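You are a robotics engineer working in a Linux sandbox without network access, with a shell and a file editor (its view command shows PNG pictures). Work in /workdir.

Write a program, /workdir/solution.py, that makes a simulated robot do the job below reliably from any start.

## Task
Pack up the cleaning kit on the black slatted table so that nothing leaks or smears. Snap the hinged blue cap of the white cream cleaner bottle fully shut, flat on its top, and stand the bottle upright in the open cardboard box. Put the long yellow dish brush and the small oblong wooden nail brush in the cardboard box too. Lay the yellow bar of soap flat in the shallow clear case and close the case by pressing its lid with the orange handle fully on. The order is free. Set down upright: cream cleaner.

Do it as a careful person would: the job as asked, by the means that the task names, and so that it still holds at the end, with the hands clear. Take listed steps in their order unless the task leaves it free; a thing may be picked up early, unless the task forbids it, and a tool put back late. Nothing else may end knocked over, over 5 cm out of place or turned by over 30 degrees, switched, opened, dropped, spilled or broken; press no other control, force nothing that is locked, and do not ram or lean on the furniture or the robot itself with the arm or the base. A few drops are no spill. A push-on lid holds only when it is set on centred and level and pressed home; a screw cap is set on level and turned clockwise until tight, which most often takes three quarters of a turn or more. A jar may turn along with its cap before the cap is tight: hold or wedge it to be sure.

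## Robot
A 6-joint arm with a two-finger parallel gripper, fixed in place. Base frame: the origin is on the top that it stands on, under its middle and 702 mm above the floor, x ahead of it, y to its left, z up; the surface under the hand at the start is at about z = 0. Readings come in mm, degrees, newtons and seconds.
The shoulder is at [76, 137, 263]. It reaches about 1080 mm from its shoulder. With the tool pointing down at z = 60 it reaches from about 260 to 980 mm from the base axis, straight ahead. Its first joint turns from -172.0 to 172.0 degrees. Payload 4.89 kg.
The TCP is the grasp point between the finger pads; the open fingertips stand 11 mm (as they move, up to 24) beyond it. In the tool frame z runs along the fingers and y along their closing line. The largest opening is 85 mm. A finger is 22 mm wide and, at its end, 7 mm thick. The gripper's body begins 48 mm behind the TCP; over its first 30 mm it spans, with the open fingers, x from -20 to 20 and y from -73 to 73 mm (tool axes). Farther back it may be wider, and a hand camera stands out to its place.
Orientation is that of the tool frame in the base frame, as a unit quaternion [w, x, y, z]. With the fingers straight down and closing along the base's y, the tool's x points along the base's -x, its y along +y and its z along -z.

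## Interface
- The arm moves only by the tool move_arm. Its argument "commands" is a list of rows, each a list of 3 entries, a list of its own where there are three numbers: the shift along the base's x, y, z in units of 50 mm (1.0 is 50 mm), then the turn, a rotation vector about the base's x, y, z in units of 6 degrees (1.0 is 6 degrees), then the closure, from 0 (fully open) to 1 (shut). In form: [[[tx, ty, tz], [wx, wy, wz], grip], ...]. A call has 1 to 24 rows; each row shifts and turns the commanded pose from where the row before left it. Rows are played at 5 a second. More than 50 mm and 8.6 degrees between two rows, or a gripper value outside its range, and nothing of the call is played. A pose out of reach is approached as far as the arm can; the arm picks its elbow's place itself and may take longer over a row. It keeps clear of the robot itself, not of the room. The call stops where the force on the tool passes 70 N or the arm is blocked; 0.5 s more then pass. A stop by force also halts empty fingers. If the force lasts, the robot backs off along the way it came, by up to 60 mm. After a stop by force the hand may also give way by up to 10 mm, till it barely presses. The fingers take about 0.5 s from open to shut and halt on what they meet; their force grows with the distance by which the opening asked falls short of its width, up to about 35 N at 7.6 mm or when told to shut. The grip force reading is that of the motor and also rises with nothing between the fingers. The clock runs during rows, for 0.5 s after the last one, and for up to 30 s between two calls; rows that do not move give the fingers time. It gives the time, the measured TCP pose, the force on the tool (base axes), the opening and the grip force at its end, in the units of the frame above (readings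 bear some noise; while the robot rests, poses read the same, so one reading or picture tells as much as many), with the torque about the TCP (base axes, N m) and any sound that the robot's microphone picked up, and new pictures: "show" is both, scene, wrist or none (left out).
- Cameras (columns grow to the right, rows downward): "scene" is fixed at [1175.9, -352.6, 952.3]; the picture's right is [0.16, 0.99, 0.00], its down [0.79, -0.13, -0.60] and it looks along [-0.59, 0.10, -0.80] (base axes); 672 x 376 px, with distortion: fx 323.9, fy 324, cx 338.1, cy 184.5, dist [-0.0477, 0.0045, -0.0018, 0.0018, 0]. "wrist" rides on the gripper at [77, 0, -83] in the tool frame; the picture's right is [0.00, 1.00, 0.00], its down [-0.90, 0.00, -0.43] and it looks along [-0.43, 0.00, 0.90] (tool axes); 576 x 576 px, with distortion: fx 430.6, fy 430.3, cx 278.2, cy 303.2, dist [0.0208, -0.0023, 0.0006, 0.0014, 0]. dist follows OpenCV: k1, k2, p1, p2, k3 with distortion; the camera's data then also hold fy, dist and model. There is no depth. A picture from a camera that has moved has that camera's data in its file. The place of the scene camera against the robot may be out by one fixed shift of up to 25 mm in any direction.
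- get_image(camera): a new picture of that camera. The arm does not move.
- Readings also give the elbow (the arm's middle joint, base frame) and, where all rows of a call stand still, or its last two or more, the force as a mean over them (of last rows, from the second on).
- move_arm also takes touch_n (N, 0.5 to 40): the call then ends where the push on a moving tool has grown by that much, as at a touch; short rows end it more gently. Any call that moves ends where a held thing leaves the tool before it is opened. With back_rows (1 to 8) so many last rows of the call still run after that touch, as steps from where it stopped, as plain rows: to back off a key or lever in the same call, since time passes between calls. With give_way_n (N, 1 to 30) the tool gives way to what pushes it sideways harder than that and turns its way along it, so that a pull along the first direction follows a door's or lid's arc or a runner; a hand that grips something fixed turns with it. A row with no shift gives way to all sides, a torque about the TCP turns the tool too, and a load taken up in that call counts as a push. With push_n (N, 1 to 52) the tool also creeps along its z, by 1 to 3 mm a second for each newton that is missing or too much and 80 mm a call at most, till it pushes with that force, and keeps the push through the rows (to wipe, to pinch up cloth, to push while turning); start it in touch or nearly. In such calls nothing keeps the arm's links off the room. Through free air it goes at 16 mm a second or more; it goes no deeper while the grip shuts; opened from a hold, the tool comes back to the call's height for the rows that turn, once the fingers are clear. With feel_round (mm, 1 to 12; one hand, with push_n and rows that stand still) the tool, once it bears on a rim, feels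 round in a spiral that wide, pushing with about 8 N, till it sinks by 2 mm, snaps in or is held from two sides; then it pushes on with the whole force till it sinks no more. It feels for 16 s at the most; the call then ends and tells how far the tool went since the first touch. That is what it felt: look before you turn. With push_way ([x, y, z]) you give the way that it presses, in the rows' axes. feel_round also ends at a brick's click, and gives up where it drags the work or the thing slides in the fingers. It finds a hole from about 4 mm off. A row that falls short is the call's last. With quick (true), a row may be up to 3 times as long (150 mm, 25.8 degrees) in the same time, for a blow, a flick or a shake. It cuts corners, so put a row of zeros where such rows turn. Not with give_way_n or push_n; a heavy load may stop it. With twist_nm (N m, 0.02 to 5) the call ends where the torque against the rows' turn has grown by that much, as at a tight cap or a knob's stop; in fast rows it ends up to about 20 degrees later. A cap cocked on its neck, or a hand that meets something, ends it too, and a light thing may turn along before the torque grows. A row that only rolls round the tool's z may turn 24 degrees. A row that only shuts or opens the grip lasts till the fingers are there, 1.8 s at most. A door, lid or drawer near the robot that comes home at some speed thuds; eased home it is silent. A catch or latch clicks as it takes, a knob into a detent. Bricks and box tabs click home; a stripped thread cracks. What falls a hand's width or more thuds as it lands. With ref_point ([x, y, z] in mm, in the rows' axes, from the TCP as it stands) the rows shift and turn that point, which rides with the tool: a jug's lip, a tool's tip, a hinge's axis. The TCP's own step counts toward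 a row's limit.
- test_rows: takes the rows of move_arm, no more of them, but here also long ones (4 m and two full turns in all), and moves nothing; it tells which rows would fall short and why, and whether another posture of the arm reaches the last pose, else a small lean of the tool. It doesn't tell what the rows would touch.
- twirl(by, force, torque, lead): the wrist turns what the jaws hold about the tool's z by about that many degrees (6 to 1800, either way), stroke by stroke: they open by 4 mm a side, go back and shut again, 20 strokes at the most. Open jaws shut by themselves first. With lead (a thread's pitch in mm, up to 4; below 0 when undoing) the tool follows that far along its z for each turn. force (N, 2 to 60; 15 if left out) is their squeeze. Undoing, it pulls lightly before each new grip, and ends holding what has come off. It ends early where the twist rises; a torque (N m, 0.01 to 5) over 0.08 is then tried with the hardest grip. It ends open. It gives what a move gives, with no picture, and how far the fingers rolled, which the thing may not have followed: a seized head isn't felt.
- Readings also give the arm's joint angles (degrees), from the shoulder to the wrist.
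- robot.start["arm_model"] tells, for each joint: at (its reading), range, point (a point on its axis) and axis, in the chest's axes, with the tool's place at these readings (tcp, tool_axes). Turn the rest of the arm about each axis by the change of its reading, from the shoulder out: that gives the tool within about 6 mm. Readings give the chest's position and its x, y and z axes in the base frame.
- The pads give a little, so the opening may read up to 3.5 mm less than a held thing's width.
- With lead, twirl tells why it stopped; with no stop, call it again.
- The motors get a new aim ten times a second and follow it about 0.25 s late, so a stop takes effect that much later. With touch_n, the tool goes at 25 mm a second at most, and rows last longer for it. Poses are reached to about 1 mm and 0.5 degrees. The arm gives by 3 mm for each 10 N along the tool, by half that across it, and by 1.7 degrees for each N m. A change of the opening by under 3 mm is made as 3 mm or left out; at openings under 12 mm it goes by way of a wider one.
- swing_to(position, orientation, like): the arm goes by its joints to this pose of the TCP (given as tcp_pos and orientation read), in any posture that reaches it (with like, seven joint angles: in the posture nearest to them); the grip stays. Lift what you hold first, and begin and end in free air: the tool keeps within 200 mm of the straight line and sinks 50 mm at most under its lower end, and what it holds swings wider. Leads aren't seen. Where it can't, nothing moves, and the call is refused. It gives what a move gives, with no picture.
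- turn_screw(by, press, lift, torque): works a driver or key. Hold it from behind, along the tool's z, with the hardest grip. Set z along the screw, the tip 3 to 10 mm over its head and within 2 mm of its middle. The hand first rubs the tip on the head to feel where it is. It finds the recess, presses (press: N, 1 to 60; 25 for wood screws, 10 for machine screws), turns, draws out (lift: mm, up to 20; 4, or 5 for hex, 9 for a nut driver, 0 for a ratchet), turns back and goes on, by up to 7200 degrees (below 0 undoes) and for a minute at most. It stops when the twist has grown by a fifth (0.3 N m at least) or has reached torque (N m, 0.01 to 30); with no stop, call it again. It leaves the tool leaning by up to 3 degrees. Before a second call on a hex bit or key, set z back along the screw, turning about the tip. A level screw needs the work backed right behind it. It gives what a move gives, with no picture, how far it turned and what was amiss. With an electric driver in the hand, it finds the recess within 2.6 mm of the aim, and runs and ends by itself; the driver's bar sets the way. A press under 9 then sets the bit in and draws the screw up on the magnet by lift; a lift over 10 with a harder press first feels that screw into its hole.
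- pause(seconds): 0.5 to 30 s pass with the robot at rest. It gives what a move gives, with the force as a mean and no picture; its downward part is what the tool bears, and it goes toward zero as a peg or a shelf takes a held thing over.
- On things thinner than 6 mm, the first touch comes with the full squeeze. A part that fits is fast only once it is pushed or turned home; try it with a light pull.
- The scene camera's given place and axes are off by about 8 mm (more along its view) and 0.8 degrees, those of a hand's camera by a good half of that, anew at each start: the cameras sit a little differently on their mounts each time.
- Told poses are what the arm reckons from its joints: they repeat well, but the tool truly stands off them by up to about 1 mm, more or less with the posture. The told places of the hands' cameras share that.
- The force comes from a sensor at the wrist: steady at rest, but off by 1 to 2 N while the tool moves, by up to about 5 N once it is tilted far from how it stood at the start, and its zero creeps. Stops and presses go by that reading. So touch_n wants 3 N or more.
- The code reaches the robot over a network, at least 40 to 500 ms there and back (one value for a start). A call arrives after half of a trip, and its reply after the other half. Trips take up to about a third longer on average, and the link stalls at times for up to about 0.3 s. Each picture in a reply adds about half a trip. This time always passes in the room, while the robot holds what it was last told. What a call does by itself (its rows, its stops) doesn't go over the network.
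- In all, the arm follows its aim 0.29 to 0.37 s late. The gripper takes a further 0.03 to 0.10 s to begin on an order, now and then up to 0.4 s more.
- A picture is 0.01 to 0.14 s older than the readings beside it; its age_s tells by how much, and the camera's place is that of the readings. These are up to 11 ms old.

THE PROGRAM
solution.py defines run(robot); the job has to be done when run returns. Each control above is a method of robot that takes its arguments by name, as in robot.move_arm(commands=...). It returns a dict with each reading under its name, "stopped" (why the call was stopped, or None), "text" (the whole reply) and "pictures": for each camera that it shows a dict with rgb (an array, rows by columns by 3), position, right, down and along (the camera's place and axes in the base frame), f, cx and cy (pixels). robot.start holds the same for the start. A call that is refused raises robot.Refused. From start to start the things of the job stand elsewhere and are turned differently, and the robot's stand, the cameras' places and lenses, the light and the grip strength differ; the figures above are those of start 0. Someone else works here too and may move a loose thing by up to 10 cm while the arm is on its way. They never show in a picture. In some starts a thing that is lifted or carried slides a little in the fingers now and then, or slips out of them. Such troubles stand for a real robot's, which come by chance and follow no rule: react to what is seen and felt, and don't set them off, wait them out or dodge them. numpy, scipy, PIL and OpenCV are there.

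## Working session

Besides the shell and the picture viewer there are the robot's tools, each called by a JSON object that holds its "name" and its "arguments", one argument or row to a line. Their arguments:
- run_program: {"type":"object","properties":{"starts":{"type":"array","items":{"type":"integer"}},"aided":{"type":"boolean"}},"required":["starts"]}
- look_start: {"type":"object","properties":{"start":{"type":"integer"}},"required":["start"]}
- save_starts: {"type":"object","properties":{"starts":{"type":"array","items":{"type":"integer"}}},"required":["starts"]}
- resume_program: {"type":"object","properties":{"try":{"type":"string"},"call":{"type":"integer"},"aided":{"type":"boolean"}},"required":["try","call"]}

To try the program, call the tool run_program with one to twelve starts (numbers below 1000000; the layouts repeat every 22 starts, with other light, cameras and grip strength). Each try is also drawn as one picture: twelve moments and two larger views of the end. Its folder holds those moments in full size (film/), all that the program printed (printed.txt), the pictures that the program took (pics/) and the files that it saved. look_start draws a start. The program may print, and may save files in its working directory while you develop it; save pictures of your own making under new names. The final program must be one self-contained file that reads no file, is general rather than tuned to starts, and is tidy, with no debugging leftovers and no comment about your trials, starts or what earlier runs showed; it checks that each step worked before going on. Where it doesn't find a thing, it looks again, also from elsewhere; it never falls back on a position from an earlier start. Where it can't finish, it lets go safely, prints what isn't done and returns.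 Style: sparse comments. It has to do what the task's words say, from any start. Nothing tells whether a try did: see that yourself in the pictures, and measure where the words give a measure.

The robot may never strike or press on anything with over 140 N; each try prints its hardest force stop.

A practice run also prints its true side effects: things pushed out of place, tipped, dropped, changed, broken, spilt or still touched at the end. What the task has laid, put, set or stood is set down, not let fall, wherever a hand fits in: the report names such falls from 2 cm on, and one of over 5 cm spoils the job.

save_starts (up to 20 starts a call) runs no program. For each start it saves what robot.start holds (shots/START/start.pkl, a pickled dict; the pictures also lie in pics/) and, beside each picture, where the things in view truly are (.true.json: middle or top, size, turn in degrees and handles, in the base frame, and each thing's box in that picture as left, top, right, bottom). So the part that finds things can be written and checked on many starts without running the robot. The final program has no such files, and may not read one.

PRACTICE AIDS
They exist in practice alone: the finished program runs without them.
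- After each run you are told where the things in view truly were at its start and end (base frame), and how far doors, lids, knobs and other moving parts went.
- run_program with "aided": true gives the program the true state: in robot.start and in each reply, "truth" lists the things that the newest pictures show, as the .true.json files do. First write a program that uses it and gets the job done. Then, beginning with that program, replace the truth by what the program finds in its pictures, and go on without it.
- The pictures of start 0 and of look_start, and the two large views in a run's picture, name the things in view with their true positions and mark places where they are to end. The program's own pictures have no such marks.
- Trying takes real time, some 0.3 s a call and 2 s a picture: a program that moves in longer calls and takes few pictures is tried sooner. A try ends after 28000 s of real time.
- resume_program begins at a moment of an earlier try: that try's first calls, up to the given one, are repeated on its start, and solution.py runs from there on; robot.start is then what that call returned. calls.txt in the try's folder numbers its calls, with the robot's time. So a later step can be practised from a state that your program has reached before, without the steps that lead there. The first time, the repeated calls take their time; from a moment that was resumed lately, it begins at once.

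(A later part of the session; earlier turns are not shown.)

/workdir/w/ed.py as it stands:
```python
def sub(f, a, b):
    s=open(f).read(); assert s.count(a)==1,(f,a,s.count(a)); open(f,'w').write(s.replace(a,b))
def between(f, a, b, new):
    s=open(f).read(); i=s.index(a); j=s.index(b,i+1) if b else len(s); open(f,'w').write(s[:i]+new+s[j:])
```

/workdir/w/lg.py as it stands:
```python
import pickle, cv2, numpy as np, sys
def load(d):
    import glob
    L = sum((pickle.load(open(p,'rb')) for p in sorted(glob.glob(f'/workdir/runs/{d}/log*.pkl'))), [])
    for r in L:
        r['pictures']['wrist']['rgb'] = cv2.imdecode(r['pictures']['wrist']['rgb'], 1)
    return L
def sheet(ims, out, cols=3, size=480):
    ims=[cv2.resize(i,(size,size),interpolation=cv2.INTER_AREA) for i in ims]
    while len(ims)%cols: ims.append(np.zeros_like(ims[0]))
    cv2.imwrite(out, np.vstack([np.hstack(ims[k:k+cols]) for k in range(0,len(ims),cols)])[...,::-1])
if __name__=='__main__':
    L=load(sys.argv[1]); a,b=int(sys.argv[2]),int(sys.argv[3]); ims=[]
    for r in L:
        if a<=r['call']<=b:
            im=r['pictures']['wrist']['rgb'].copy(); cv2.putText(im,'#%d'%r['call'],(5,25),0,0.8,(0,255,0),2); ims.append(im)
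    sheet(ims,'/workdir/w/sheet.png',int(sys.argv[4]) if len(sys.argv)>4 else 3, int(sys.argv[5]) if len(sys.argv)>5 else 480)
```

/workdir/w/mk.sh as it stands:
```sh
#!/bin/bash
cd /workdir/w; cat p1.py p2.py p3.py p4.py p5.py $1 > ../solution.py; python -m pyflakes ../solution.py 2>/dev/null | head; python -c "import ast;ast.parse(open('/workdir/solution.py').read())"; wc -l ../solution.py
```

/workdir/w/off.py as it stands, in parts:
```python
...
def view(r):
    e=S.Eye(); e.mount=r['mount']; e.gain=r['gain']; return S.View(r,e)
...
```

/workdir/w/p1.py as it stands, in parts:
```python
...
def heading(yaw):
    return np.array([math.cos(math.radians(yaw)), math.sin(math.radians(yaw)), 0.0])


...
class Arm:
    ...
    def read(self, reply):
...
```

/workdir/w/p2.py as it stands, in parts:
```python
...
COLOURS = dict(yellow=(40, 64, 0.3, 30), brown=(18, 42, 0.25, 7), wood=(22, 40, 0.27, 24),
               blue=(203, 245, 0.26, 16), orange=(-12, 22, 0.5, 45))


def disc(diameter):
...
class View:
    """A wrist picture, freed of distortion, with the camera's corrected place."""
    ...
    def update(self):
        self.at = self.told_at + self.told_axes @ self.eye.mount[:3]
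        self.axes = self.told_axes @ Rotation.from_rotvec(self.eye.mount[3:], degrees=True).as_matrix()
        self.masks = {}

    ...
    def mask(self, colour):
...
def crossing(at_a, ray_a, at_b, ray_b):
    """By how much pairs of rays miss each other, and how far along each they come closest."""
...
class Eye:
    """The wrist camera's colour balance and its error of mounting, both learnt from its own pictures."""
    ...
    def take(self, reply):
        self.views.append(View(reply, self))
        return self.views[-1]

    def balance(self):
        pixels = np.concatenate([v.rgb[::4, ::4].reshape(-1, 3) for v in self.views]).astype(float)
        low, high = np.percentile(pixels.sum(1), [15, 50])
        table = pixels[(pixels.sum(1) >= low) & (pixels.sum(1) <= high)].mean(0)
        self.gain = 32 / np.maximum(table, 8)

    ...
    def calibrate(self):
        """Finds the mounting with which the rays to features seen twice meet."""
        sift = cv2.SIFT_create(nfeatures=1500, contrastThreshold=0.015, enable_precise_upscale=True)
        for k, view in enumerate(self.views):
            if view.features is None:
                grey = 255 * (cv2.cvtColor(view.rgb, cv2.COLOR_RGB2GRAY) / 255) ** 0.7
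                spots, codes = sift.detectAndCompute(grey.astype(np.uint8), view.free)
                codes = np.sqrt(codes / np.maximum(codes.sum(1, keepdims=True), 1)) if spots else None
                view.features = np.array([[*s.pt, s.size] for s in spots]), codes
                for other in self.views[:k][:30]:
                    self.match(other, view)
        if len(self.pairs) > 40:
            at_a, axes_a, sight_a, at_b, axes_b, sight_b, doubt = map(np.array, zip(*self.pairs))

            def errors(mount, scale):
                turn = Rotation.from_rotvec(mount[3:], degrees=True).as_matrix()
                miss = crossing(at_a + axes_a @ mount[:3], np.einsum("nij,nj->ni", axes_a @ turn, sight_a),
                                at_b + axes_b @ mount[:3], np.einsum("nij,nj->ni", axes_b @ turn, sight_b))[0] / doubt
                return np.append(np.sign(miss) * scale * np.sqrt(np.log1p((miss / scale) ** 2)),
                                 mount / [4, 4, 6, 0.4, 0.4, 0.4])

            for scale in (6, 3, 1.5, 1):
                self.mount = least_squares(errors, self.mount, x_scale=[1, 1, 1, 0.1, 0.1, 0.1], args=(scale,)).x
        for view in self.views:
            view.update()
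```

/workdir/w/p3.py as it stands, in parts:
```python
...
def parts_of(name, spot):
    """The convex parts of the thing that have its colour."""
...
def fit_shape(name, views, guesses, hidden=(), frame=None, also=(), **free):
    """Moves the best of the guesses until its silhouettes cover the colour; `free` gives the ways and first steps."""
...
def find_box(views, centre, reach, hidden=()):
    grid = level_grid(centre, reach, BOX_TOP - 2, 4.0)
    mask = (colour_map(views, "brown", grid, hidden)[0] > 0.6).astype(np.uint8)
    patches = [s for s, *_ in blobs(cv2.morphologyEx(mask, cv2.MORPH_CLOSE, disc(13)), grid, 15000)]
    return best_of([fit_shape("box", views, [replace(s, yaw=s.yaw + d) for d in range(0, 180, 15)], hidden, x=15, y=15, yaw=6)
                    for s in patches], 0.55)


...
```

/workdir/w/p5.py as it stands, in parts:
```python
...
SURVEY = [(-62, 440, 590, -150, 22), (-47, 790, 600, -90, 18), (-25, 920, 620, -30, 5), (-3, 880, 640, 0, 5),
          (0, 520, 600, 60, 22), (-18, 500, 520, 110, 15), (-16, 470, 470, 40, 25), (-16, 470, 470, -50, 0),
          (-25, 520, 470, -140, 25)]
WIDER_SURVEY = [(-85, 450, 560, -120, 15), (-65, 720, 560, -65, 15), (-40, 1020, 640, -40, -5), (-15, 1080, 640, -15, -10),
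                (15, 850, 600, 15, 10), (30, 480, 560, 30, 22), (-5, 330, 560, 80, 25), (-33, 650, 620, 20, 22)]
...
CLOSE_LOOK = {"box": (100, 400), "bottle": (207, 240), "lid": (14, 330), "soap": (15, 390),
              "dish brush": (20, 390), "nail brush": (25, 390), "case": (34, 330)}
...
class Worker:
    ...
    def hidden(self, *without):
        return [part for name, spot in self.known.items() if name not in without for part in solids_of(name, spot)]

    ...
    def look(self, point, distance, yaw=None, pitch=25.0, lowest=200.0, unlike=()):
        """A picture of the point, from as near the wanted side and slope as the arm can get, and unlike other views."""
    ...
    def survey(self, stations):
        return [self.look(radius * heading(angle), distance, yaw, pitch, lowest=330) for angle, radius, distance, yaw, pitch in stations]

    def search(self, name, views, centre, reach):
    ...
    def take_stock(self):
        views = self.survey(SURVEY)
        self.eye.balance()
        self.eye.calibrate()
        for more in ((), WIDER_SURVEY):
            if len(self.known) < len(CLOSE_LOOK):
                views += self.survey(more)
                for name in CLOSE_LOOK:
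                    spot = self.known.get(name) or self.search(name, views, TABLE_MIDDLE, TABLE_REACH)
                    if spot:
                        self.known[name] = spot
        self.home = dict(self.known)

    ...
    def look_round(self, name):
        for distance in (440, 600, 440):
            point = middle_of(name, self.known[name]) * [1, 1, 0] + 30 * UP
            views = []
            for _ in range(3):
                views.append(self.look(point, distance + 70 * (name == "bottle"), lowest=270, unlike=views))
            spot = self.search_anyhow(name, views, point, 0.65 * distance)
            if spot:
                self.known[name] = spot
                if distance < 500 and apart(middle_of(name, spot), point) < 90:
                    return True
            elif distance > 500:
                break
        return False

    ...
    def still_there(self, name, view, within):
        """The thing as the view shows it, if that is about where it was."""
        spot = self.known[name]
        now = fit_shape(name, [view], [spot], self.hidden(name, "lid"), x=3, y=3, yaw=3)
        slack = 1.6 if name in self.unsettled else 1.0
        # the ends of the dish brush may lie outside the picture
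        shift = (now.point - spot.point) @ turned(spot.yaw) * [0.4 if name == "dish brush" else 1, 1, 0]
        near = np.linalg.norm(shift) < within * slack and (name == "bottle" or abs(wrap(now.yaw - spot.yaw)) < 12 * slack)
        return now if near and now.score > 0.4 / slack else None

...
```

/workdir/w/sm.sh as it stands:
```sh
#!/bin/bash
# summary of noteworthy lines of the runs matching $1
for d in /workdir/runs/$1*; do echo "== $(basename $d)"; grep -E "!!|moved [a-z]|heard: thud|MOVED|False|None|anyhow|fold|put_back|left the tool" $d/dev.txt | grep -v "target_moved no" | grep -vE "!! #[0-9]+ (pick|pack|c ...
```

View /workdir/w/sheet.png

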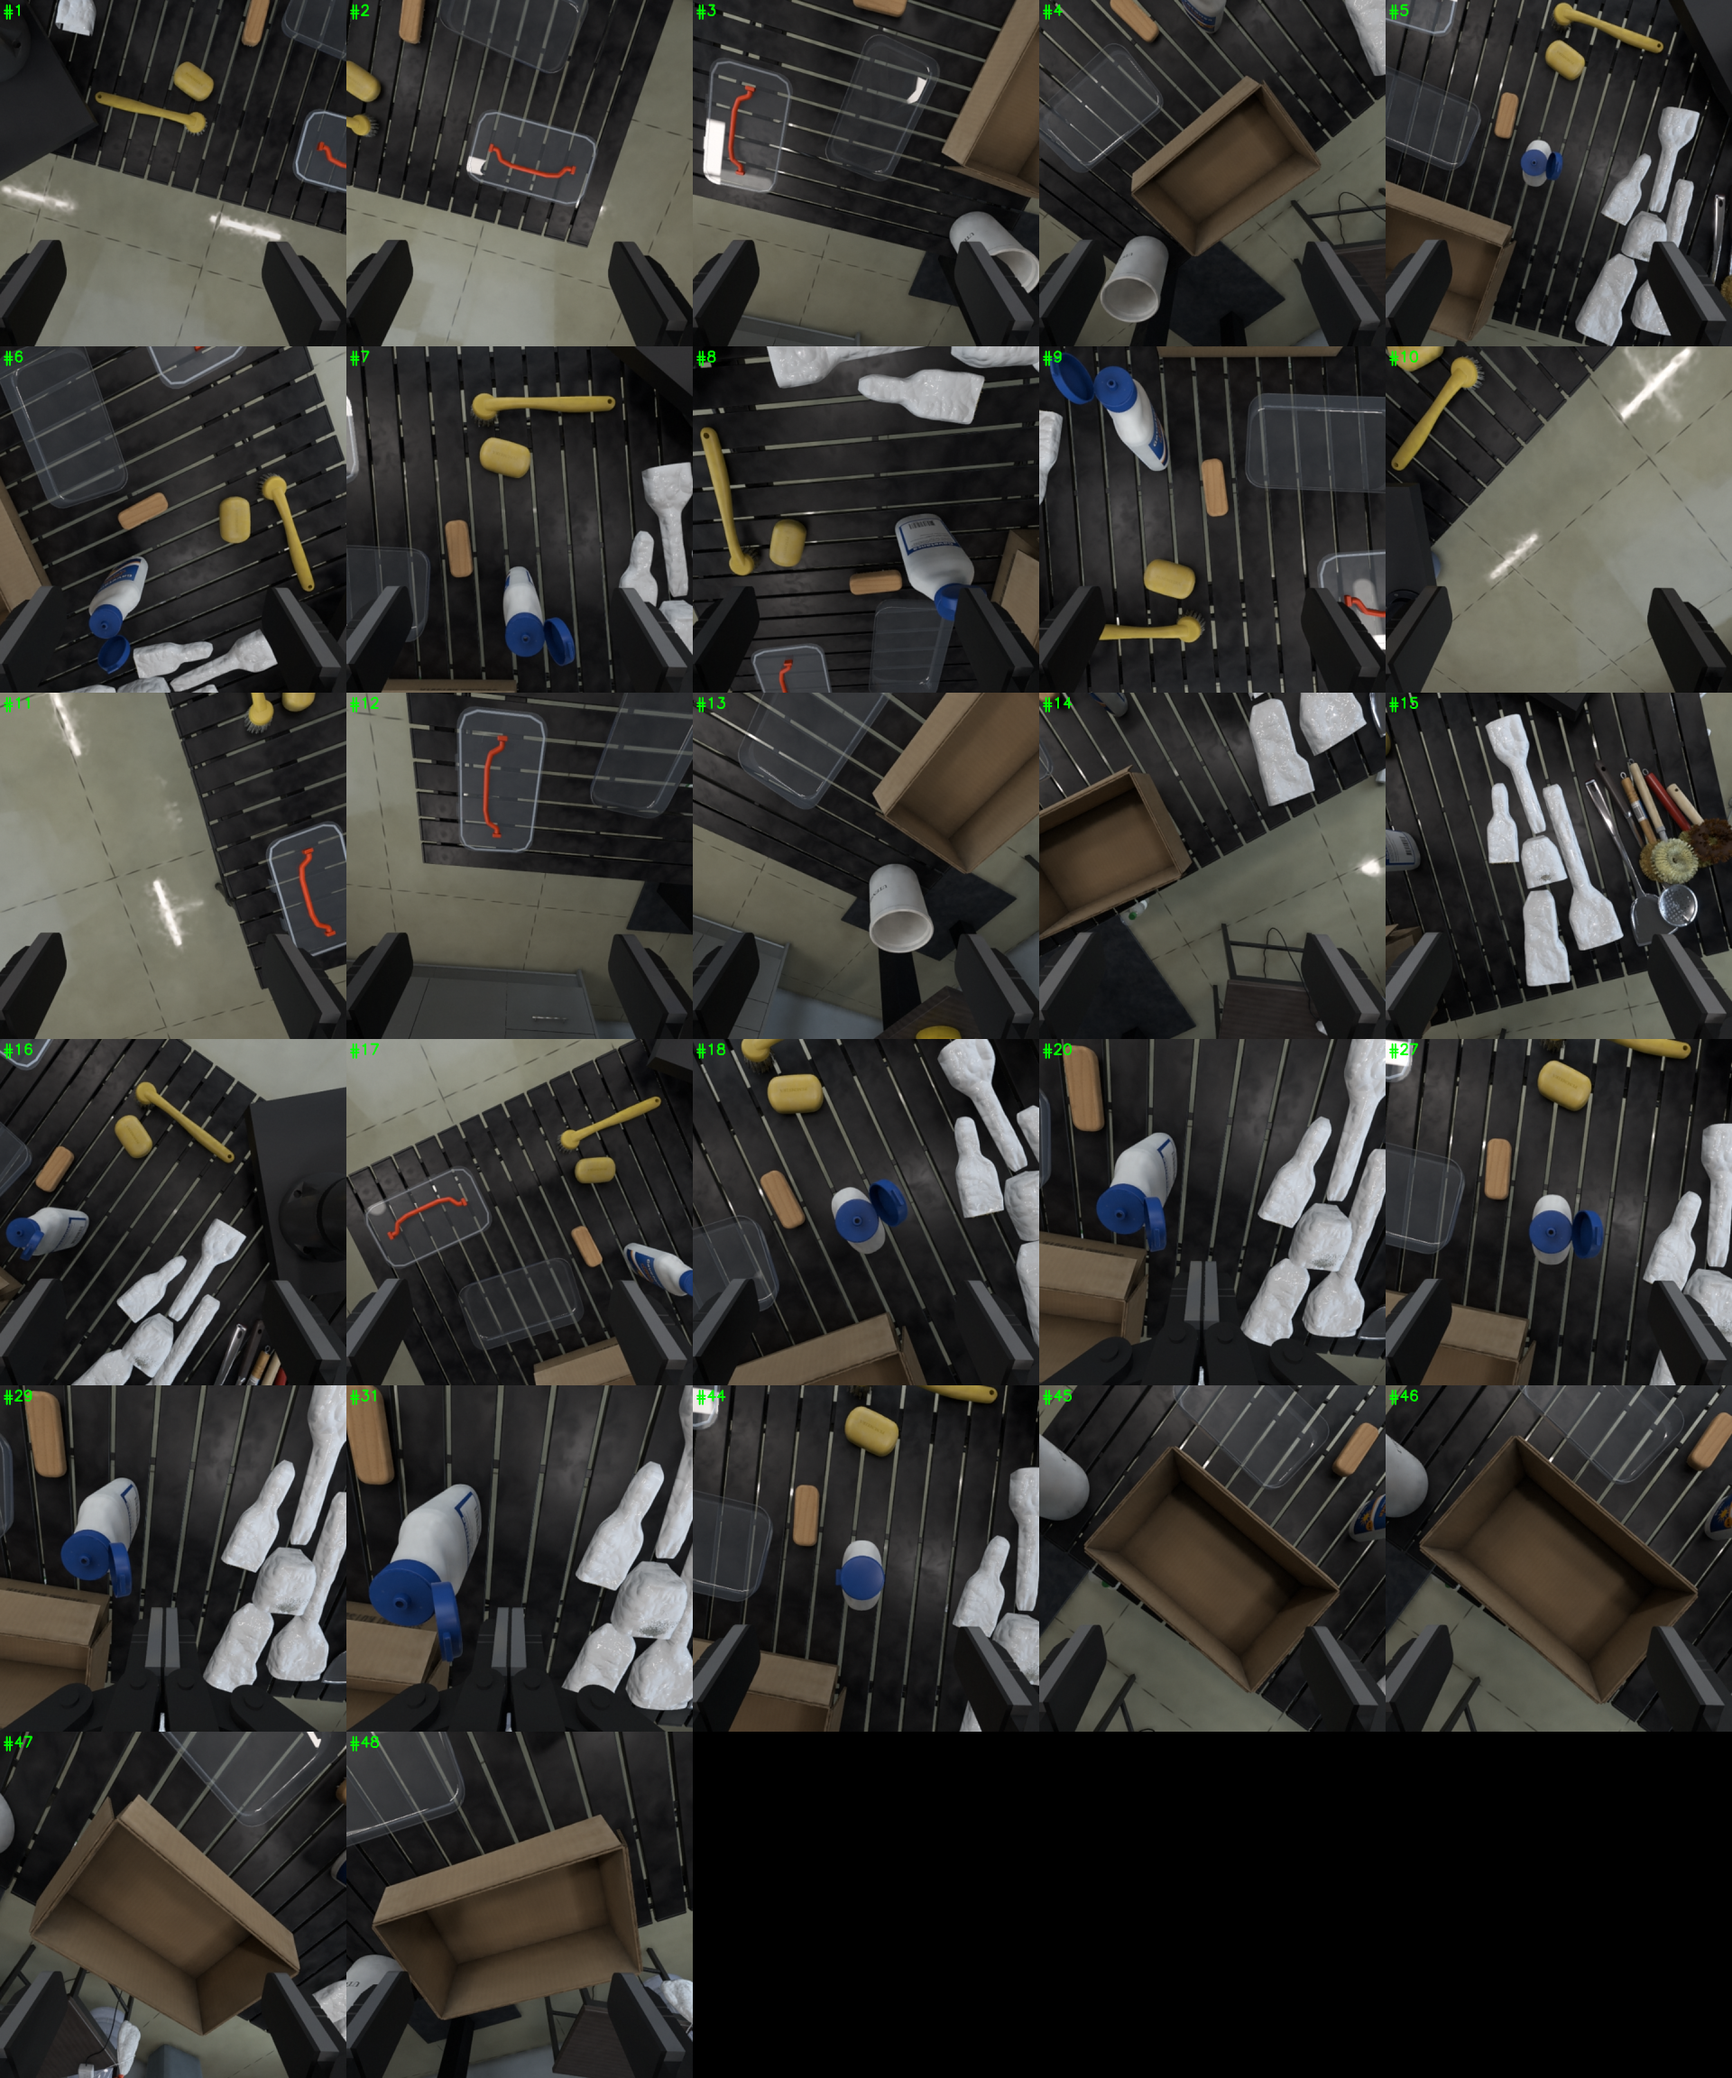

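```bash
cd /workdir/w && cat > t21.py <<'E'
for f in ('p1','p2','p3','p4'): exec(open(f+'.py').read())
import pickle,sys
np.set_printoptions(precision=2,suppress=True,linewidth=200)
def load1(d):
    L=pickle.load(open(f'/workdir/runs/{d}/log.pkl','rb'))
    for r in L: r['pictures']['wrist']['rgb']=cv2.imdecode(r['pictures']['wrist']['rgb'],1)
    return L
def errs(eye,mount):
    at_a, axes_a, sight_a, at_b, axes_b, sight_b, doubt = map(np.array, zip(*eye.pairs))
    turn = Rotation.from_rotvec(mount[3:], degrees=True).as_matrix()
    return crossing(at_a + axes_a @ mount[:3], np.einsum("nij,nj->ni", axes_a @ turn, sight_a), at_b + axes_b @ mount[:3], np.einsum("nij,nj->ni", axes_b @ turn, sight_b))[0] / doubt
if __name__=='__main__':
  for d in ('025_start45','026_start45'):
    L=load1(d); eye=Eye(); V=[eye.take(r) for r in L[:9]]; eye.balance(); eye.calibrate()
    print(d,eye.gain,eye.mount,len(eye.pairs),'inl',(abs(errs(eye,eye.mount))<1).sum(),(abs(errs(eye,np.array([2.2,-2.1,6.2,0.3,-0.2,-0.4])))<1).sum())
    if d[2]=='6':
        r=[r for r in L if r['call']==45][0]; v=eye.take(r)
        for m in (eye.mount,np.array([2.2,-2.1,6.2,0.3,-0.2,-0.4])):
            eye.mount=m; v.update(); print(find_box([v],(820,-14),290), v.mask('brown').mean())
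        cv2.imwrite('sheet.png',np.hstack([v.rgb[...,::-1],np.dstack([v.mask('brown')*255]*3)]))
E
python t21.py
```

```text
025_start45 [1.05 1.06 1.05] [ 2.18 -2.13  6.19  0.29 -0.2  -0.38] 495 inl 244 244
026_start45 [1.05 1.06 1.04] [ -0.39 -14.77  -6.67  -1.18   0.07  -0.38] 520 inl 171 238
None 0.26739426601080246
Spot(x=np.float64(822.1021624254971), y=np.float64(-12.539414982297245), yaw=-49.613504824369784, z=np.float64(0.0), pitch=-0.0, roll=-0.0, swing=0.0, score=np.float64(0.9558671274642022)) 0.26739426601080246
```

View /workdir/w/sheet.png

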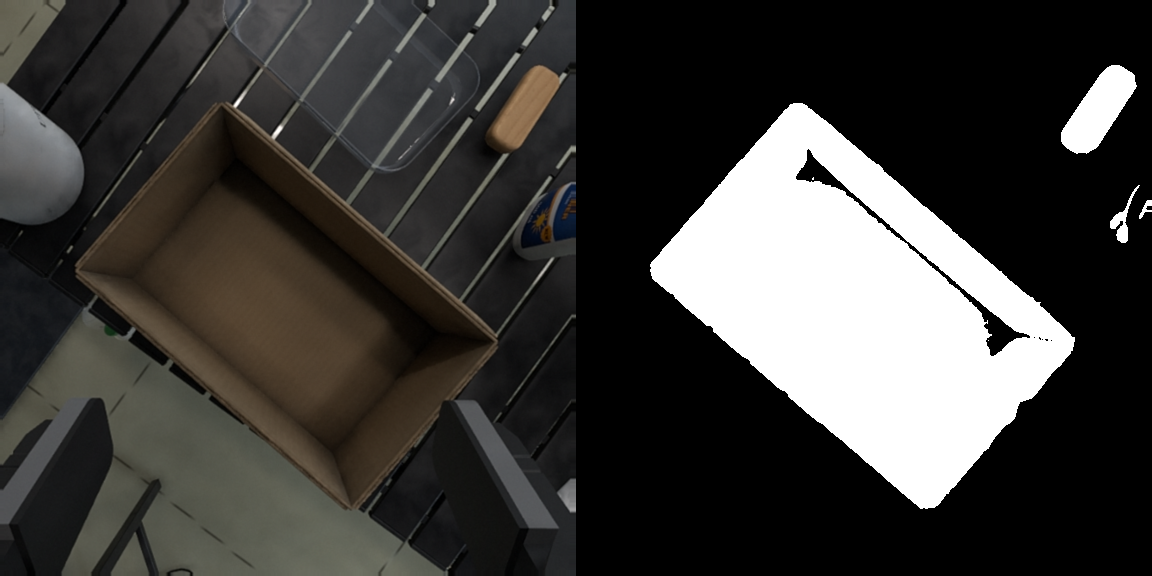

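```bash
cd /workdir/w && cat > t22.py <<'E'
exec(open('t21.py').read().split("if __name__")[0])
import glob,os
from multiprocessing import Pool
def one(d):
    L=load1(d); eye=Eye(); V=[eye.take(r) for r in L[:9]]; eye.balance(); eye.calibrate()
    return d,eye.pairs,eye.mount
if __name__=='__main__':
    D=sorted(os.path.basename(p) for p in glob.glob('/workdir/runs/02[2-6]_*') if os.path.exists(p+'/log.pkl'))
    with Pool(2) as p: R=p.map(one,D)
    pickle.dump(R,open('pairs.pkl','wb')); print(len(R))
E
time python t22.py
cat > t23.py <<'E'
exec(open('t21.py').read().split("if __name__")[0])
import time
from multiprocessing import Pool
SP=np.array([4, 4, 6, 0.4, 0.4, 0.4])
def mk(pairs):
    at_a, axes_a, sight_a, at_b, axes_b, sight_b, doubt = map(np.array, zip(*pairs))
    def errors(mount, scale):
        turn = Rotation.from_rotvec(mount[3:], degrees=True).as_matrix()
        miss = crossing(at_a + axes_a @ mount[:3], np.einsum("nij,nj->ni", axes_a @ turn, sight_a),
                        at_b + axes_b @ mount[:3], np.einsum("nij,nj->ni", axes_b @ turn, sight_b))[0] / doubt
        return np.append(np.sign(miss) * scale * np.sqrt(np.log1p((miss / scale) ** 2)), mount / SP)
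    return errors
def solve(e,m,scales):
    for s in scales: r=least_squares(e,m,x_scale=SP,args=(s,)); m=r.x
    return r.cost,m
def one(a):
    d,pairs,m0=a; e=mk(pairs); rng=np.random.default_rng(0); t=time.time()
    S=[solve(e,np.zeros(6),(6,3,1.5,1))]+[solve(e,m,(1,)) for m in rng.normal(size=(24,6))*SP]
    best=min(S,key=lambda s:s[0]); oth=[s for s in S if np.abs((s[1]-best[1])/SP).max()>0.3]
    return '%s n%d best %s cost %.0f old %+.0f share %d/25 next %s %.1fs'%(d,len(pairs),best[1],best[0],S[0][0]-best[0],25-len(oth),'%+.0f'%(min(s[0] for s in oth)-best[0]) if oth else '-',time.time()-t)
if __name__=='__main__':
    with Pool(2) as p: print('\n'.join(p.map(one,pickle.load(open('pairs.pkl','rb')))))
E
OMP_NUM_THREADS=1 python t23.py
```

```text
49
022_start16 n544 best [ 0.82 -3.11 -0.2   0.34 -0.3  -0.32] cost 440 old +0 share 25/25 next - 0.6s
022_start20 n589 best [ 2.06 -0.41  4.79 -0.09  0.05 -0.21] cost 496 old +0 share 25/25 next - 0.6s
022_start21 n638 best [-3.38  0.16  2.06 -0.02  0.48  0.06] cost 438 old +0 share 25/25 next - 0.5s
023_start23 n507 best [ 1.47  0.67 -1.01 -0.67 -0.54  0.08] cost 457 old +0 share 25/25 next - 0.5s
023_start24 n479 best [ 4.54  4.58  1.77 -0.23 -0.21 -0.11] cost 408 old +0 share 25/25 next - 0.5s
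023_start25 n465 best [ 0.02 -1.67  3.52  0.34  0.4  -0.14] cost 408 old +0 share 25/25 next - 0.5s
023_start26 n393 best [ 2.97  3.    2.1  -0.52 -0.08  0.41] cost 462 old +0 share 25/25 next - 0.7s
023_start27 n625 best [ 3.1   0.23 -4.79  0.18 -0.02 -0.27] cost 415 old +0 share 25/25 next - 0.6s
023_start28 n585 best [ 4.09 -5.27  3.5   0.03 -0.07 -0.12] cost 479 old +0 share 25/25 next - 0.7s
023_start29 n557 best [ 2.9   3.78  9.67 -0.47 -0.07 -0.28] cost 466 old +0 share 25/25 next - 0.6s
023_start30 n389 best [ 2.14  5.68  3.36  0.13 -0.28  0.33] cost 370 old +0 share 25/25 next - 0.6s
023_start31 n562 best [ 0.92  4.08  0.82 -0.17  0.27 -0.26] cost 412 old +0 share 25/25 next - 0.5s
023_start35 n625 best [ 2.72  0.97  9.25  0.19  0.03 -0.26] cost 333 old +0 share 25/25 next - 0.5s
024_start22 n604 best [-5.24  5.6   2.73 -0.37  0.12 -0.25] cost 464 old +0 share 25/25 next - 0.5s
024_start30 n411 best [ 1.62  5.64  4.5   0.15 -0.26  0.39] cost 396 old +0 share 25/25 next - 0.5s
024_start32 n507 best [-0.92 -5.33 -7.52 -0.17  0.46  0.11] cost 485 old +0 share 25/25 next - 0.6s
024_start33 n685 best [ 2.06 -1.78 -0.42  0.09 -0.54 -0.18] cost 450 old +0 share 25/25 next - 0.6s
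024_start34 n454 best [-1.    2.2   0.23 -0.15 -0.39 -0.13] cost 446 old +0 share 25/25 next - 0.5s
024_start35 n657 best [ 2.31  1.14  9.82  0.2   0.06 -0.27] cost 412 old +0 share 25/25 next - 0.5s
024_start36 n631 best [ 0.06 -1.98 -6.88  0.04  0.52 -0.14] cost 419 old +0 share 25/25 next - 0.6s
024_start37 n488 best [-4.34  2.83  3.43 -0.16  0.18 -0.12] cost 454 old +0 share 25/25 next - 0.7s
024_start38 n401 best [ 5.55  4.41  7.08 -0.27  0.01 -0.1 ] cost 335 old +0 share 25/25 next - 0.6s
024_start39 n481 best [ 3.49 -2.06 -8.23 -0.    0.13 -0.16] cost 487 old +0 share 25/25 next - 0.7s
024_start40 n453 best [ 1.33  4.9  -0.87 -0.04  0.09  0.11] cost 421 old +0 share 25/25 next - 0.5s
024_start41 n1120 best [ 0.95  0.51 -4.56  0.25 -0.11 -0.29] cost 501 old +0 share 25/25 next - 0.6s
025_start42 n508 best [-1.88  2.35 10.41  0.25  0.28  0.1 ] cost 493 old +0 share 25/25 next - 0.7s
025_start43 n471 best [ 0.59  2.2   1.02 -0.41 -0.14 -0.02] cost 425 old +0 share 25/25 next - 0.4s
025_start45 n495 best [ 2.18 -2.13  6.19  0.29 -0.2  -0.38] cost 462 old +0 share 25/25 next - 0.7s
025_start46 n477 best [ 2.98  0.33 -4.22  0.32 -0.02  0.08] cost 378 old +0 share 25/25 next - 0.4s
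025_start47 n647 best [-0.18  5.96  2.1   0.05  0.35  0.06] cost 466 old +0 share 25/25 next - 0.7s
025_start48 n494 best [ 6.01 -1.73  5.68 -0.2  -0.09  0.05] cost 393 old +0 share 25/25 next - 0.5s
025_start49 n474 best [ 3.92  6.03  2.3  -0.12 -0.32  0.11] cost 363 old +0 share 25/25 next - 0.4s
025_start50 n689 best [-3.09 -2.66 -1.12  0.06 -0.26  0.24] cost 471 old +0 share 25/25 next - 0.5s
025_start51 n590 best [ 0.36  2.24 -2.06 -0.43 -0.02  0.12] cost 482 old +0 share 25/25 next - 0.7s
025_start52 n486 best [ 3.95 -2.74  0.86 -0.51 -0.12 -0.29] cost 381 old +0 share 25/25 next - 0.6s
025_start53 n536 best [ 0.53 -1.17  0.22 -0.06  0.08  0.06] cost 407 old +0 share 25/25 next - 0.5s
025_start54 n502 best [ 0.52 -3.44 -1.98 -0.34  0.29 -0.13] cost 472 old +0 share 25/25 next - 0.5s
026_start28 n484 best [ 2.87 -5.39  4.01  0.04  0.06 -0.14] cost 377 old +0 share 25/25 next - 0.5s
026_start30 n362 best [ 1.85  4.8   2.67  0.04 -0.27  0.33] cost 356 old +0 share 25/25 next - 0.5s
026_start45 n520 best [ 2.61 -2.81  4.93  0.19 -0.27 -0.32] cost 522 old +53 share 20/25 next +53 0.8s
026_start53 n553 best [ 1.53 -0.77  1.07 -0.02 -0.03  0.11] cost 435 old +0 share 25/25 next - 0.5s
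026_start55 n727 best [ 0.36 -1.45 -1.21 -0.09  0.06  0.01] cost 384 old +0 share 25/25 next - 0.6s
026_start56 n659 best [-0.26 -5.02 -6.35 -0.07  0.22  0.18] cost 646 old +0 share 25/25 next - 0.9s
026_start57 n640 best [ 1.1  -0.77  9.52  0.14  0.05  0.43] cost 387 old +0 share 25/25 next - 0.5s
026_start58 n1026 best [ 1.78  0.86  4.03 -0.42 -0.36 -0.2 ] cost 415 old +0 share 25/25 next - 0.6s
026_start59 n490 best [ 1.35  0.89 -3.33 -0.21  0.04 -0.6 ] cost 511 old +0 share 25/25 next - 0.6s
026_start60 n598 best [ 3.71  5.88  0.49  0.51 -0.12  0.15] cost 468 old +0 share 25/25 next - 0.6s
026_start61 n657 best [ -0.3    3.36 -11.79  -0.38   0.04   0.49] cost 526 old +0 share 25/25 next - 0.7s
026_start62 n567 best [-3.03 -0.57 -0.97 -0.26  0.49 -0.22] cost 457 old +0 share 25/25 next - 0.5s
real	0m56.676s
user	1m41.590s
sys	0m7.756s
```

```bash
cd /workdir/w && python - <<'E'
from ed import *
between('p2.py','            def errors(mount, scale):','        for view in self.views:\n            view.update()','''            def errors(mount):
                turn = Rotation.from_rotvec(mount[3:], degrees=True).as_matrix()
                miss = crossing(at_a + axes_a @ mount[:3], np.einsum("nij,nj->ni", axes_a @ turn, sight_a),
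                                at_b + axes_b @ mount[:3], np.einsum("nij,nj->ni", axes_b @ turn, sight_b))[0] / doubt
                return np.append(np.sign(miss) * np.sqrt(np.log1p(miss ** 2)), mount / MOUNT_SPREAD)

            # the slats look alike, and their false matches make false minima
            firsts = np.vstack([self.mount, np.diag(MOUNT_SPREAD), -np.diag(MOUNT_SPREAD)])
            self.mount = min((least_squares(errors, first, x_scale=MOUNT_SPREAD) for first in firsts), key=lambda fit: fit.cost).x
''')
sub('p2.py','''               blue=(203, 245, 0.26, 16), orange=(-12, 22, 0.5, 45))
''','''               blue=(203, 245, 0.26, 16), orange=(-12, 22, 0.5, 45))
MOUNT_SPREAD = np.array([4, 4, 6, 0.4, 0.4, 0.4])
''')
sub('p2.py','''        self.views.append(View(reply, self))
        return self.views[-1]
''','''        view = View(reply, self)
        if len(self.views) < 80:
            self.views.append(view)
        return view
''')
sub('p5.py','''        return [self.look(radius * heading(angle), distance, yaw, pitch, lowest=330) for angle, radius, distance, yaw, pitch in stations]
''','''        views = [self.look(radius * heading(angle), distance, yaw, pitch, lowest=330) for angle, radius, distance, yaw, pitch in stations]
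        self.eye.calibrate()
        return views
''')
between('p5.py','        views = self.survey(SURVEY)\n        self.eye.balance()','                for name in CLOSE_LOOK:','''        views = []
        for stations in (SURVEY, WIDER_SURVEY):
            if len(self.known) < len(CLOSE_LOOK):
                views += self.survey(stations)
                self.eye.balance()
''')
E
sed -n '/def take_stock/,/self.home = /p' p5.py; sed -n '/def balance(self)/,/self.gain = 32/p' p2.py
```

```text
    def take_stock(self):
        views = []
        for stations in (SURVEY, WIDER_SURVEY):
            if len(self.known) < len(CLOSE_LOOK):
                views += self.survey(stations)
                self.eye.balance()
                for name in CLOSE_LOOK:
                    spot = self.known.get(name) or self.search(name, views, TABLE_MIDDLE, TABLE_REACH)
                    if spot:
                        self.known[name] = spot
        self.home = dict(self.known)
    def balance(self):
        pixels = np.concatenate([v.rgb[::4, ::4].reshape(-1, 3) for v in self.views]).astype(float)
        low, high = np.percentile(pixels.sum(1), [15, 50])
        table = pixels[(pixels.sum(1) >= low) & (pixels.sum(1) <= high)].mean(0)
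        self.gain = 32 / np.maximum(table, 8)
```

```bash
cd /workdir/w && python - <<'E'
from ed import *
sub('p5.py',"                self.eye.balance()\n","                self.eye.balance(views[:len(SURVEY)])\n")
sub('p2.py',"""    def balance(self):
        pixels = np.concatenate([v.rgb[::4, ::4].reshape(-1, 3) for v in self.views]).astype(float)""","""    def balance(self, views):
        pixels = np.concatenate([v.rgb[::4, ::4].reshape(-1, 3) for v in views]).astype(float)""")
E
sed -i 's/eye.balance()/eye.balance(V)/' t21.py t22.py; python t21.py; for s in 53 30 61 62 60; do ./sm.sh 026_start$s 200 14; done; grep -n "grasp lid" -A30 ../runs/026_start61/dev.txt | cut -c1-170 | head -70
```

```text
025_start45 [1.05 1.06 1.05] [ 2.18 -2.13  6.19  0.29 -0.2  -0.38] 495 inl 244 244
026_start45 [1.05 1.06 1.04] [ 2.61 -2.81  4.93  0.19 -0.27 -0.32] 520 inl 233 238
Spot(x=np.float64(822.0531134809967), y=np.float64(-12.726971392189103), yaw=-49.644446981132184, z=np.float64(0.0), pitch=-0.0, roll=-0.0, swing=0.0, score=np.float64(0.9439097924472619)) 0.26739426601080246
Spot(x=np.float64(822.1021624254971), y=np.float64(-12.539414982297245), yaw=-49.613504824369784, z=np.float64(0.0), pitch=-0.0, roll=-0.0, swing=0.0, score=np.float64(0.9558671274642022)) 0.26739426601080246
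== 026_start53
#14 t54 still_there bottle False d=[ 1.7 -1.3] dyaw 0.1 s0.00 
  !! #14 shut_cap [] the bottle is not where it was
#25 t74 still_there bottle False d=[ 0.9 -1.6] dyaw 3.3 s0.00 
      #151 [] stopped in row 5: the held thing left the tool; the commande [ 549.1 -667.2  114.5] open 0.0
  !! #151 bring [] it slipped out of the fingers
#160 t380 search_anyhow lid (549.3 -664.1 12.2 y-48.0 p0 r-4 sw4 s0.95)  
#166 t404 search_anyhow lid (549.6 -664.2 12.9 y-47.8 p0 r-4 sw3 s0.95)  
== 026_start30
      #89 [] stopped in row 9: the held thing left the tool; the commande [500.7 -24.7 269.8] open 0.0
  !! #89 bring [] it slipped out of the fingers
#99 t247 search_anyhow bottle (494.0 -24.0 0.0 y80.1 p0 r0 sw0 s0.90)  
== 026_start61
      #137 [] stopped in row 5: the held thing left the tool; the commande [ 620.4 -596.5   73.6] open 0.0
#146 t360 search_anyhow lid (636.5 -580.7 14.0 y-44.9 p0 r-4 sw16 s0.96)  
#153 t384 search_anyhow lid (636.2 -580.3 14.2 y-45.2 p-0 r-4 sw9 s0.89)  
== 026_start62
      #37 [] stopped in row 10: the held thing left the tool; the command [ 464.4 -344.    89.8] open 0.0
  !! #37 bring [] it slipped out of the fingers
#47 t128 search_anyhow nail brush (363.0 -360.1 0.0 y124.7 p0 r0 sw0 s0.97)  
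#50 t139 search_anyhow nail brush (363.4 -359.9 0.0 y124.9 p0 r0 sw0 s0.94)  
#53 t149 search_anyhow nail brush (363.3 -359.4 0.0 y125.2 p0 r0 sw0 s0.95)  
== 026_start60
#30 t96 still_there nail brush False d=[-8.4  0.5] dyaw 0.0 s0.99 
  !! #30 grasp ['nail brush'] the nail brush is not where it was
55:#136 t339 grasp lid open 10.1 pose [ 620.5 -596.6   35.6  -45.1    0.1   -3.9] local [  0.5 -25.9  19.8]
56-      #137 [] stopped in row 5: the held thing left the tool; the commande [ 620.4 -596.5   73.6] open 0.0
57-  !! #137 pick ['lid'] it slipped out of the fingers
58-  !! #137 close_case [] it slipped out of the fingers
59-#146 t360 search_anyhow lid (636.5 -580.7 14.0 y-44.9 p0 r-4 sw16 s0.96)  
60-#147 t366 search case (742.3 -317.9 0.0 y135.0 p0 r0 sw0 s0.97)  
61-#148 t368 search soap (741.2 -317.8 4.0 y105.1 p0 r0 sw0 s0.96)  
62-#150 t375 search case (742.3 -318.3 0.0 y135.1 p0 r0 sw0 s0.91)  
63-#153 t384 search_anyhow lid (636.2 -580.3 14.2 y-45.2 p-0 r-4 sw9 s0.89)  
64-#156 t391 still_there lid True d=[0.2 0.9] dyaw 0.4 s0.97 
65-#161 t400 still_there lid True d=[0.7 0.7] dyaw 0.4 s0.95 
66:#164 t405 grasp lid open 9.4 pose [ 618.8 -597.2   35.8  -45.2   -0.3   -3.7] local [ -0.2 -25.7  19.8]
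67-#172 t419 target_moved no 0.90
68-#172 t419 bring [ 724.  -336.1   62.8  -44.9   -0.     0.3] held  
69-   held lid (743.1 -318.8 45.4 y-44.9 p-2 r1 sw9 s0.96) off [ 0.7 -0.3] tcp z 65.2 
70-      #185 ['heard: snap']  [ 724.1 -336.8   61.3] open 9.4
71-#188 t442 press snapped True z 61.6
72-#188 t442 seat_lid True aim [ 742.3 -318.1]  case 
73-#191 t447 close_case DONE 
74-#193 t452 search bottle (779.8 -40.0 6.0 y36.2 p-0 r-0 sw0 s0.92)  
75-#195 t456 still_there bottle True d=[-0.3 -0.8] dyaw 2.0 s0.87 
76-#197 t461 still_there bottle True d=[-0.3 -1.8] dyaw 3.5 s0.81 
77-#202 t471 search bottle (779.4 -39.9 6.0 y32.3 p-0 r-0 sw0 s0.92)  
78-#202 t471 shut_cap DONE height 8.2 
79-cpu 26 pictures 67
```

```bash
cd /workdir/w && head -14 ../runs/026_start53/dev.txt | cut -c1-170; python lg.py 026_start53 10 40 4 480
```

```text
#9 t35 take_stock [ 1.5 -0.8  1.1 -0.  -0.   0.1] box 0.88 bottle 0.95 lid 0.84 soap 0.92 dish brush 0.85 nail brush 0.86 case 0.85
#10 t44 search bottle (598.0 -29.8 0.0 y20.7 p-0 r-0 sw110 s0.88)  
#12 t50 still_there bottle True d=[ 0.2 -0.5] dyaw 1.3 s0.98 
#14 t54 still_there bottle False d=[ 1.7 -1.3] dyaw 0.1 s0.00 
  !! #14 shut_cap [] the bottle is not where it was
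#21 t66 search bottle (598.3 -29.5 0.0 y20.8 p-0 r-0 sw111 s0.90)  
#23 t70 still_there bottle True d=[ 0.5 -0.7] dyaw 1.1 s0.98 
#25 t74 still_there bottle False d=[ 0.9 -1.6] dyaw 3.3 s0.00 
      #33 ['heard: click']  [603.7 -28.1 238.5] open 0.0
#36 t94 press snapped True z 238.6
#39 t100 search bottle (598.5 -29.5 0.0 y21.0 p-0 r-0 sw0 s0.92)  
#39 t100 shut_cap DONE height 7.5 
#40 t102 search box (805.4 -155.0 0.0 y134.8 p-0 r-0 sw0 s0.97)  
#41 t106 search nail brush (449.5 -377.9 0.0 y140.0 p0 r0 sw0 s0.95)  
```

View /workdir/w/sheet.png

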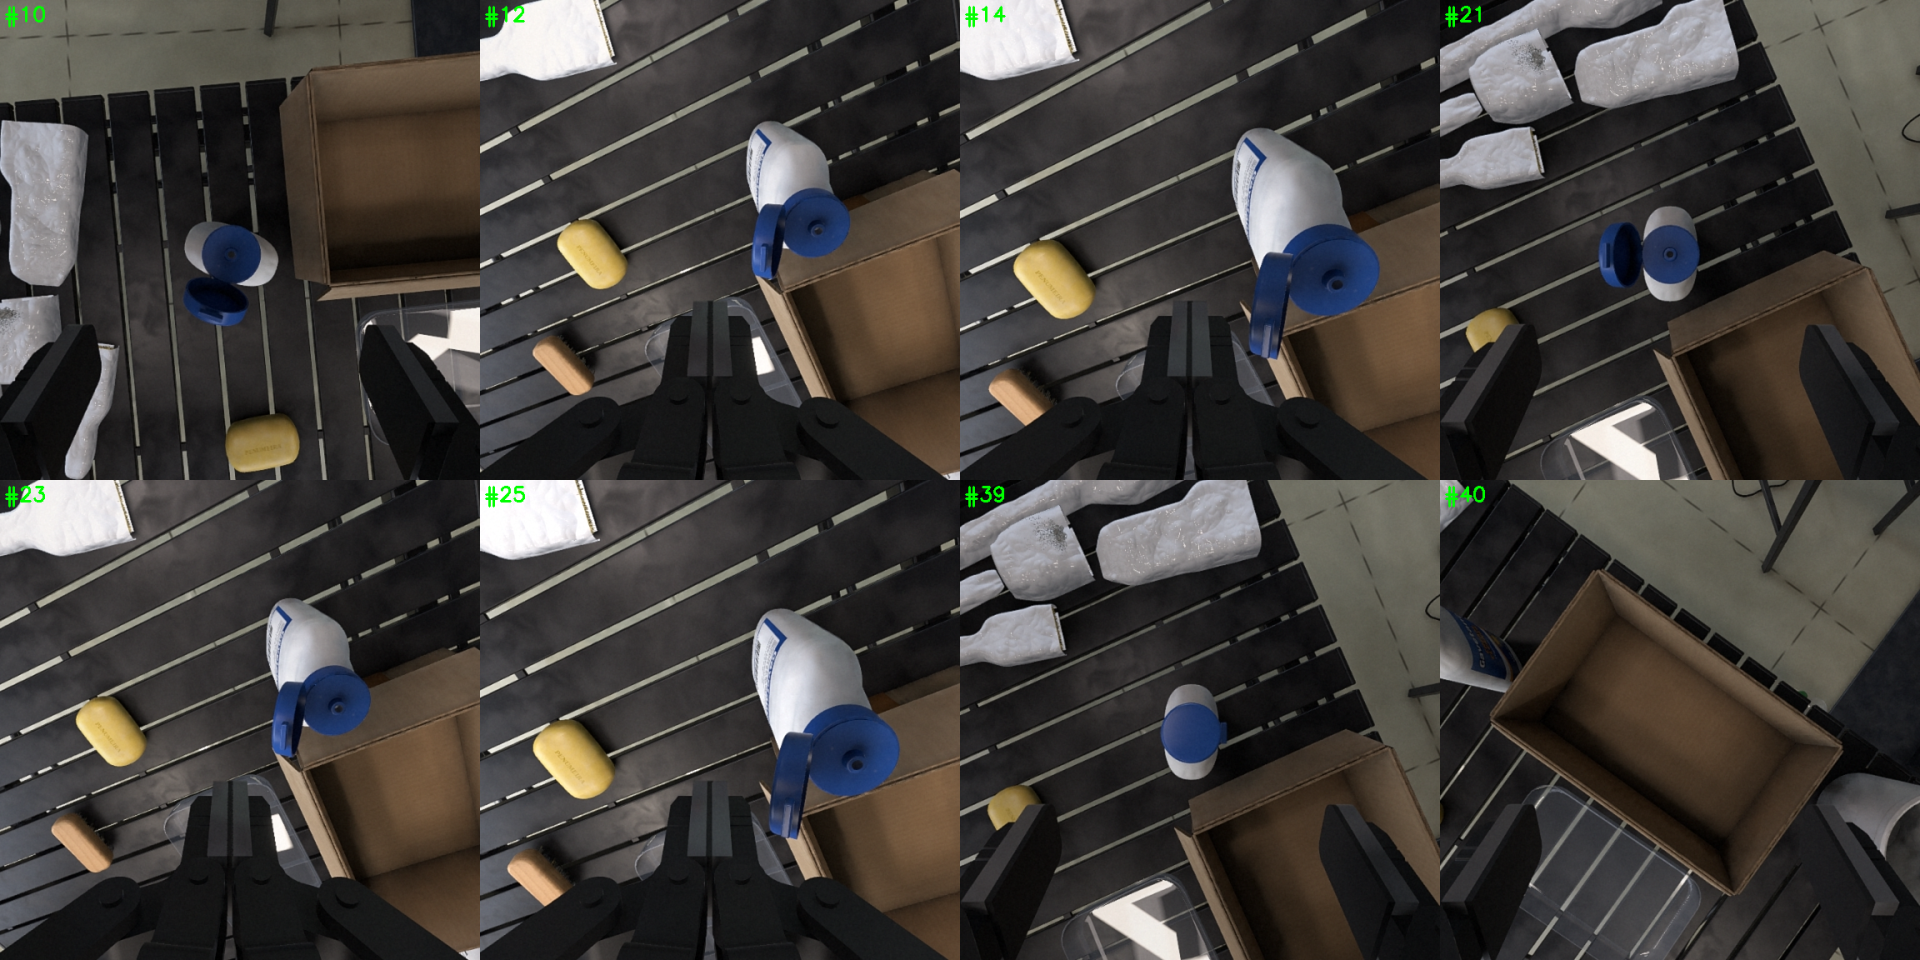

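```bash
cd /workdir/w && python - <<'E'
from ed import *
sub('p5.py',"""        now = fit_shape(name, [view], [spot], self.hidden(name, "lid"), x=3, y=3, yaw=3)
""","""        level = np.vstack(parts_of(name, spot))[:, 2].min()
        now = fit_shape(name, [view], [spot], [p for p in self.hidden(name, "lid") if p[:, 2].max() > level], x=3, y=3, yaw=3)
""")
E
sed -n 8,22p ../runs/026_start60/dev.txt | cut -c1-170; python lg.py 026_start60 26 42 3 480
```

```text
#25 t77 shut_cap DONE height 6.8 
#26 t80 search box (772.2 28.8 0.0 y-50.9 p-0 r-0 sw0 s0.98)  
#27 t86 search nail brush (299.4 -489.3 0.0 y35.7 p0 r0 sw0 s0.61)  
#30 t96 still_there nail brush False d=[-8.4  0.5] dyaw 0.0 s0.99 
  !! #30 grasp ['nail brush'] the nail brush is not where it was
  !! #30 pick ['nail brush'] the nail brush is not where it was
  !! #30 pack ['nail brush'] the nail brush is not where it was
#40 t115 search box (772.3 29.1 0.0 y-50.8 p-0 r-0 sw0 s0.97)  
#41 t121 search nail brush (293.1 -493.4 0.0 y36.4 p0 r0 sw0 s0.93)  
#43 t126 still_there nail brush True d=[-0.8 -0.1] dyaw -0.5 s1.00 
#48 t135 still_there nail brush True d=[-1.5 -0. ] dyaw -0.4 s0.93 
#50 t139 grasp nail brush open 35.6 pose [ 293.4 -493.6   27.6   36.3   -0.3    0.1] local [ 0.1 -0.4 27.6]
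#53 t150 target_moved no
#53 t150 bring [804.7 -45.3  35.5 -28.4  -0.3 -11.9] held  
#56 t162 lower 0.0
```

View /workdir/w/sheet.png

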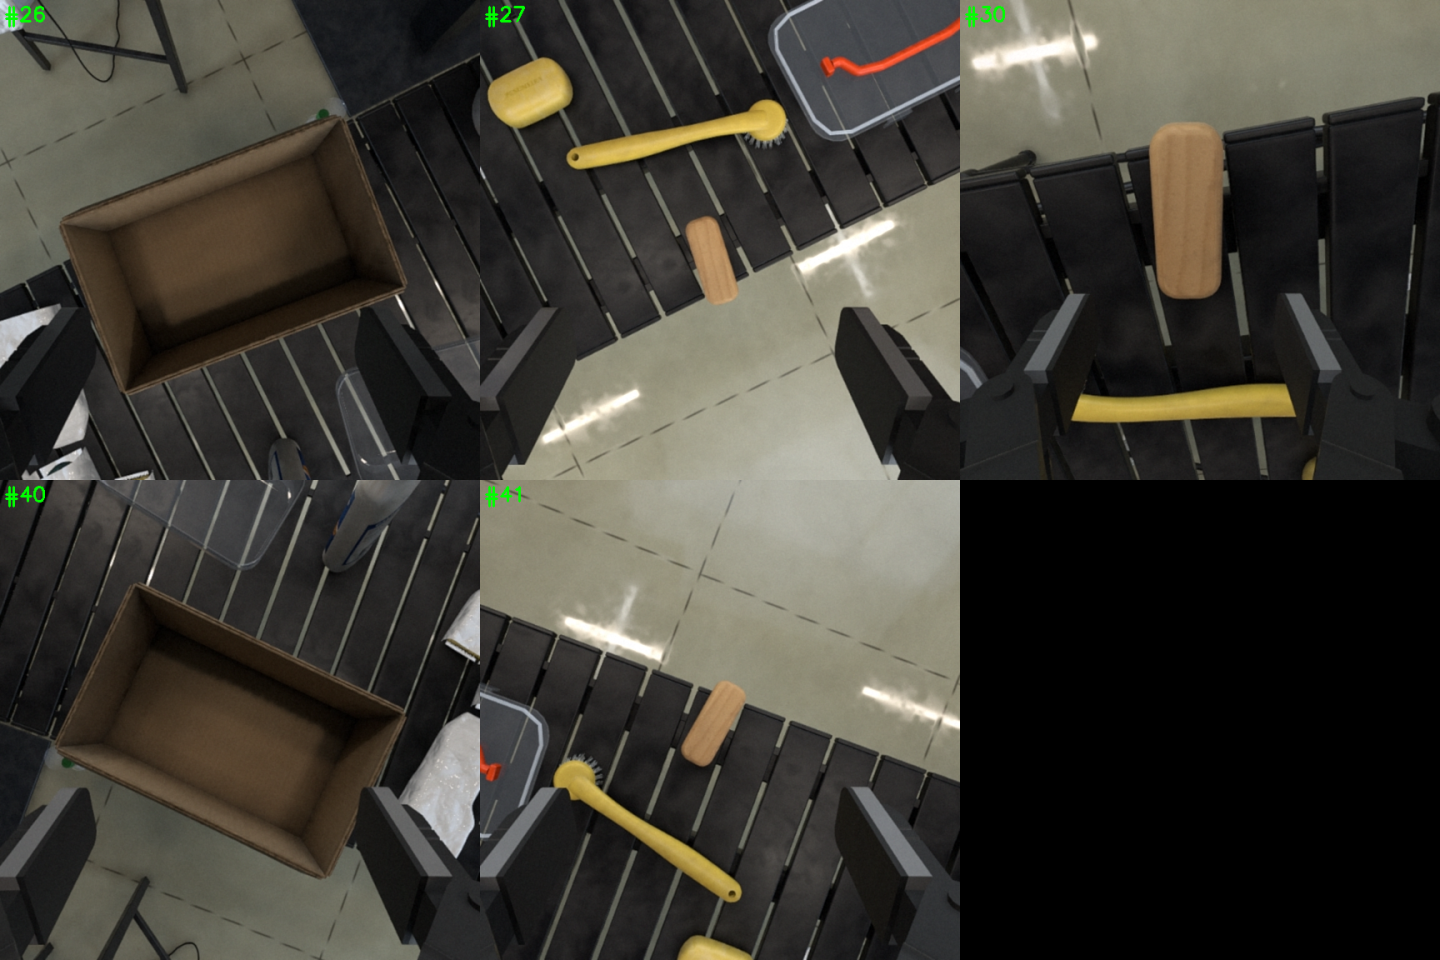

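```bash
cd /workdir/w && ./mk.sh "dev.py drop.py"
```

```text
1744 ../solution.py
```

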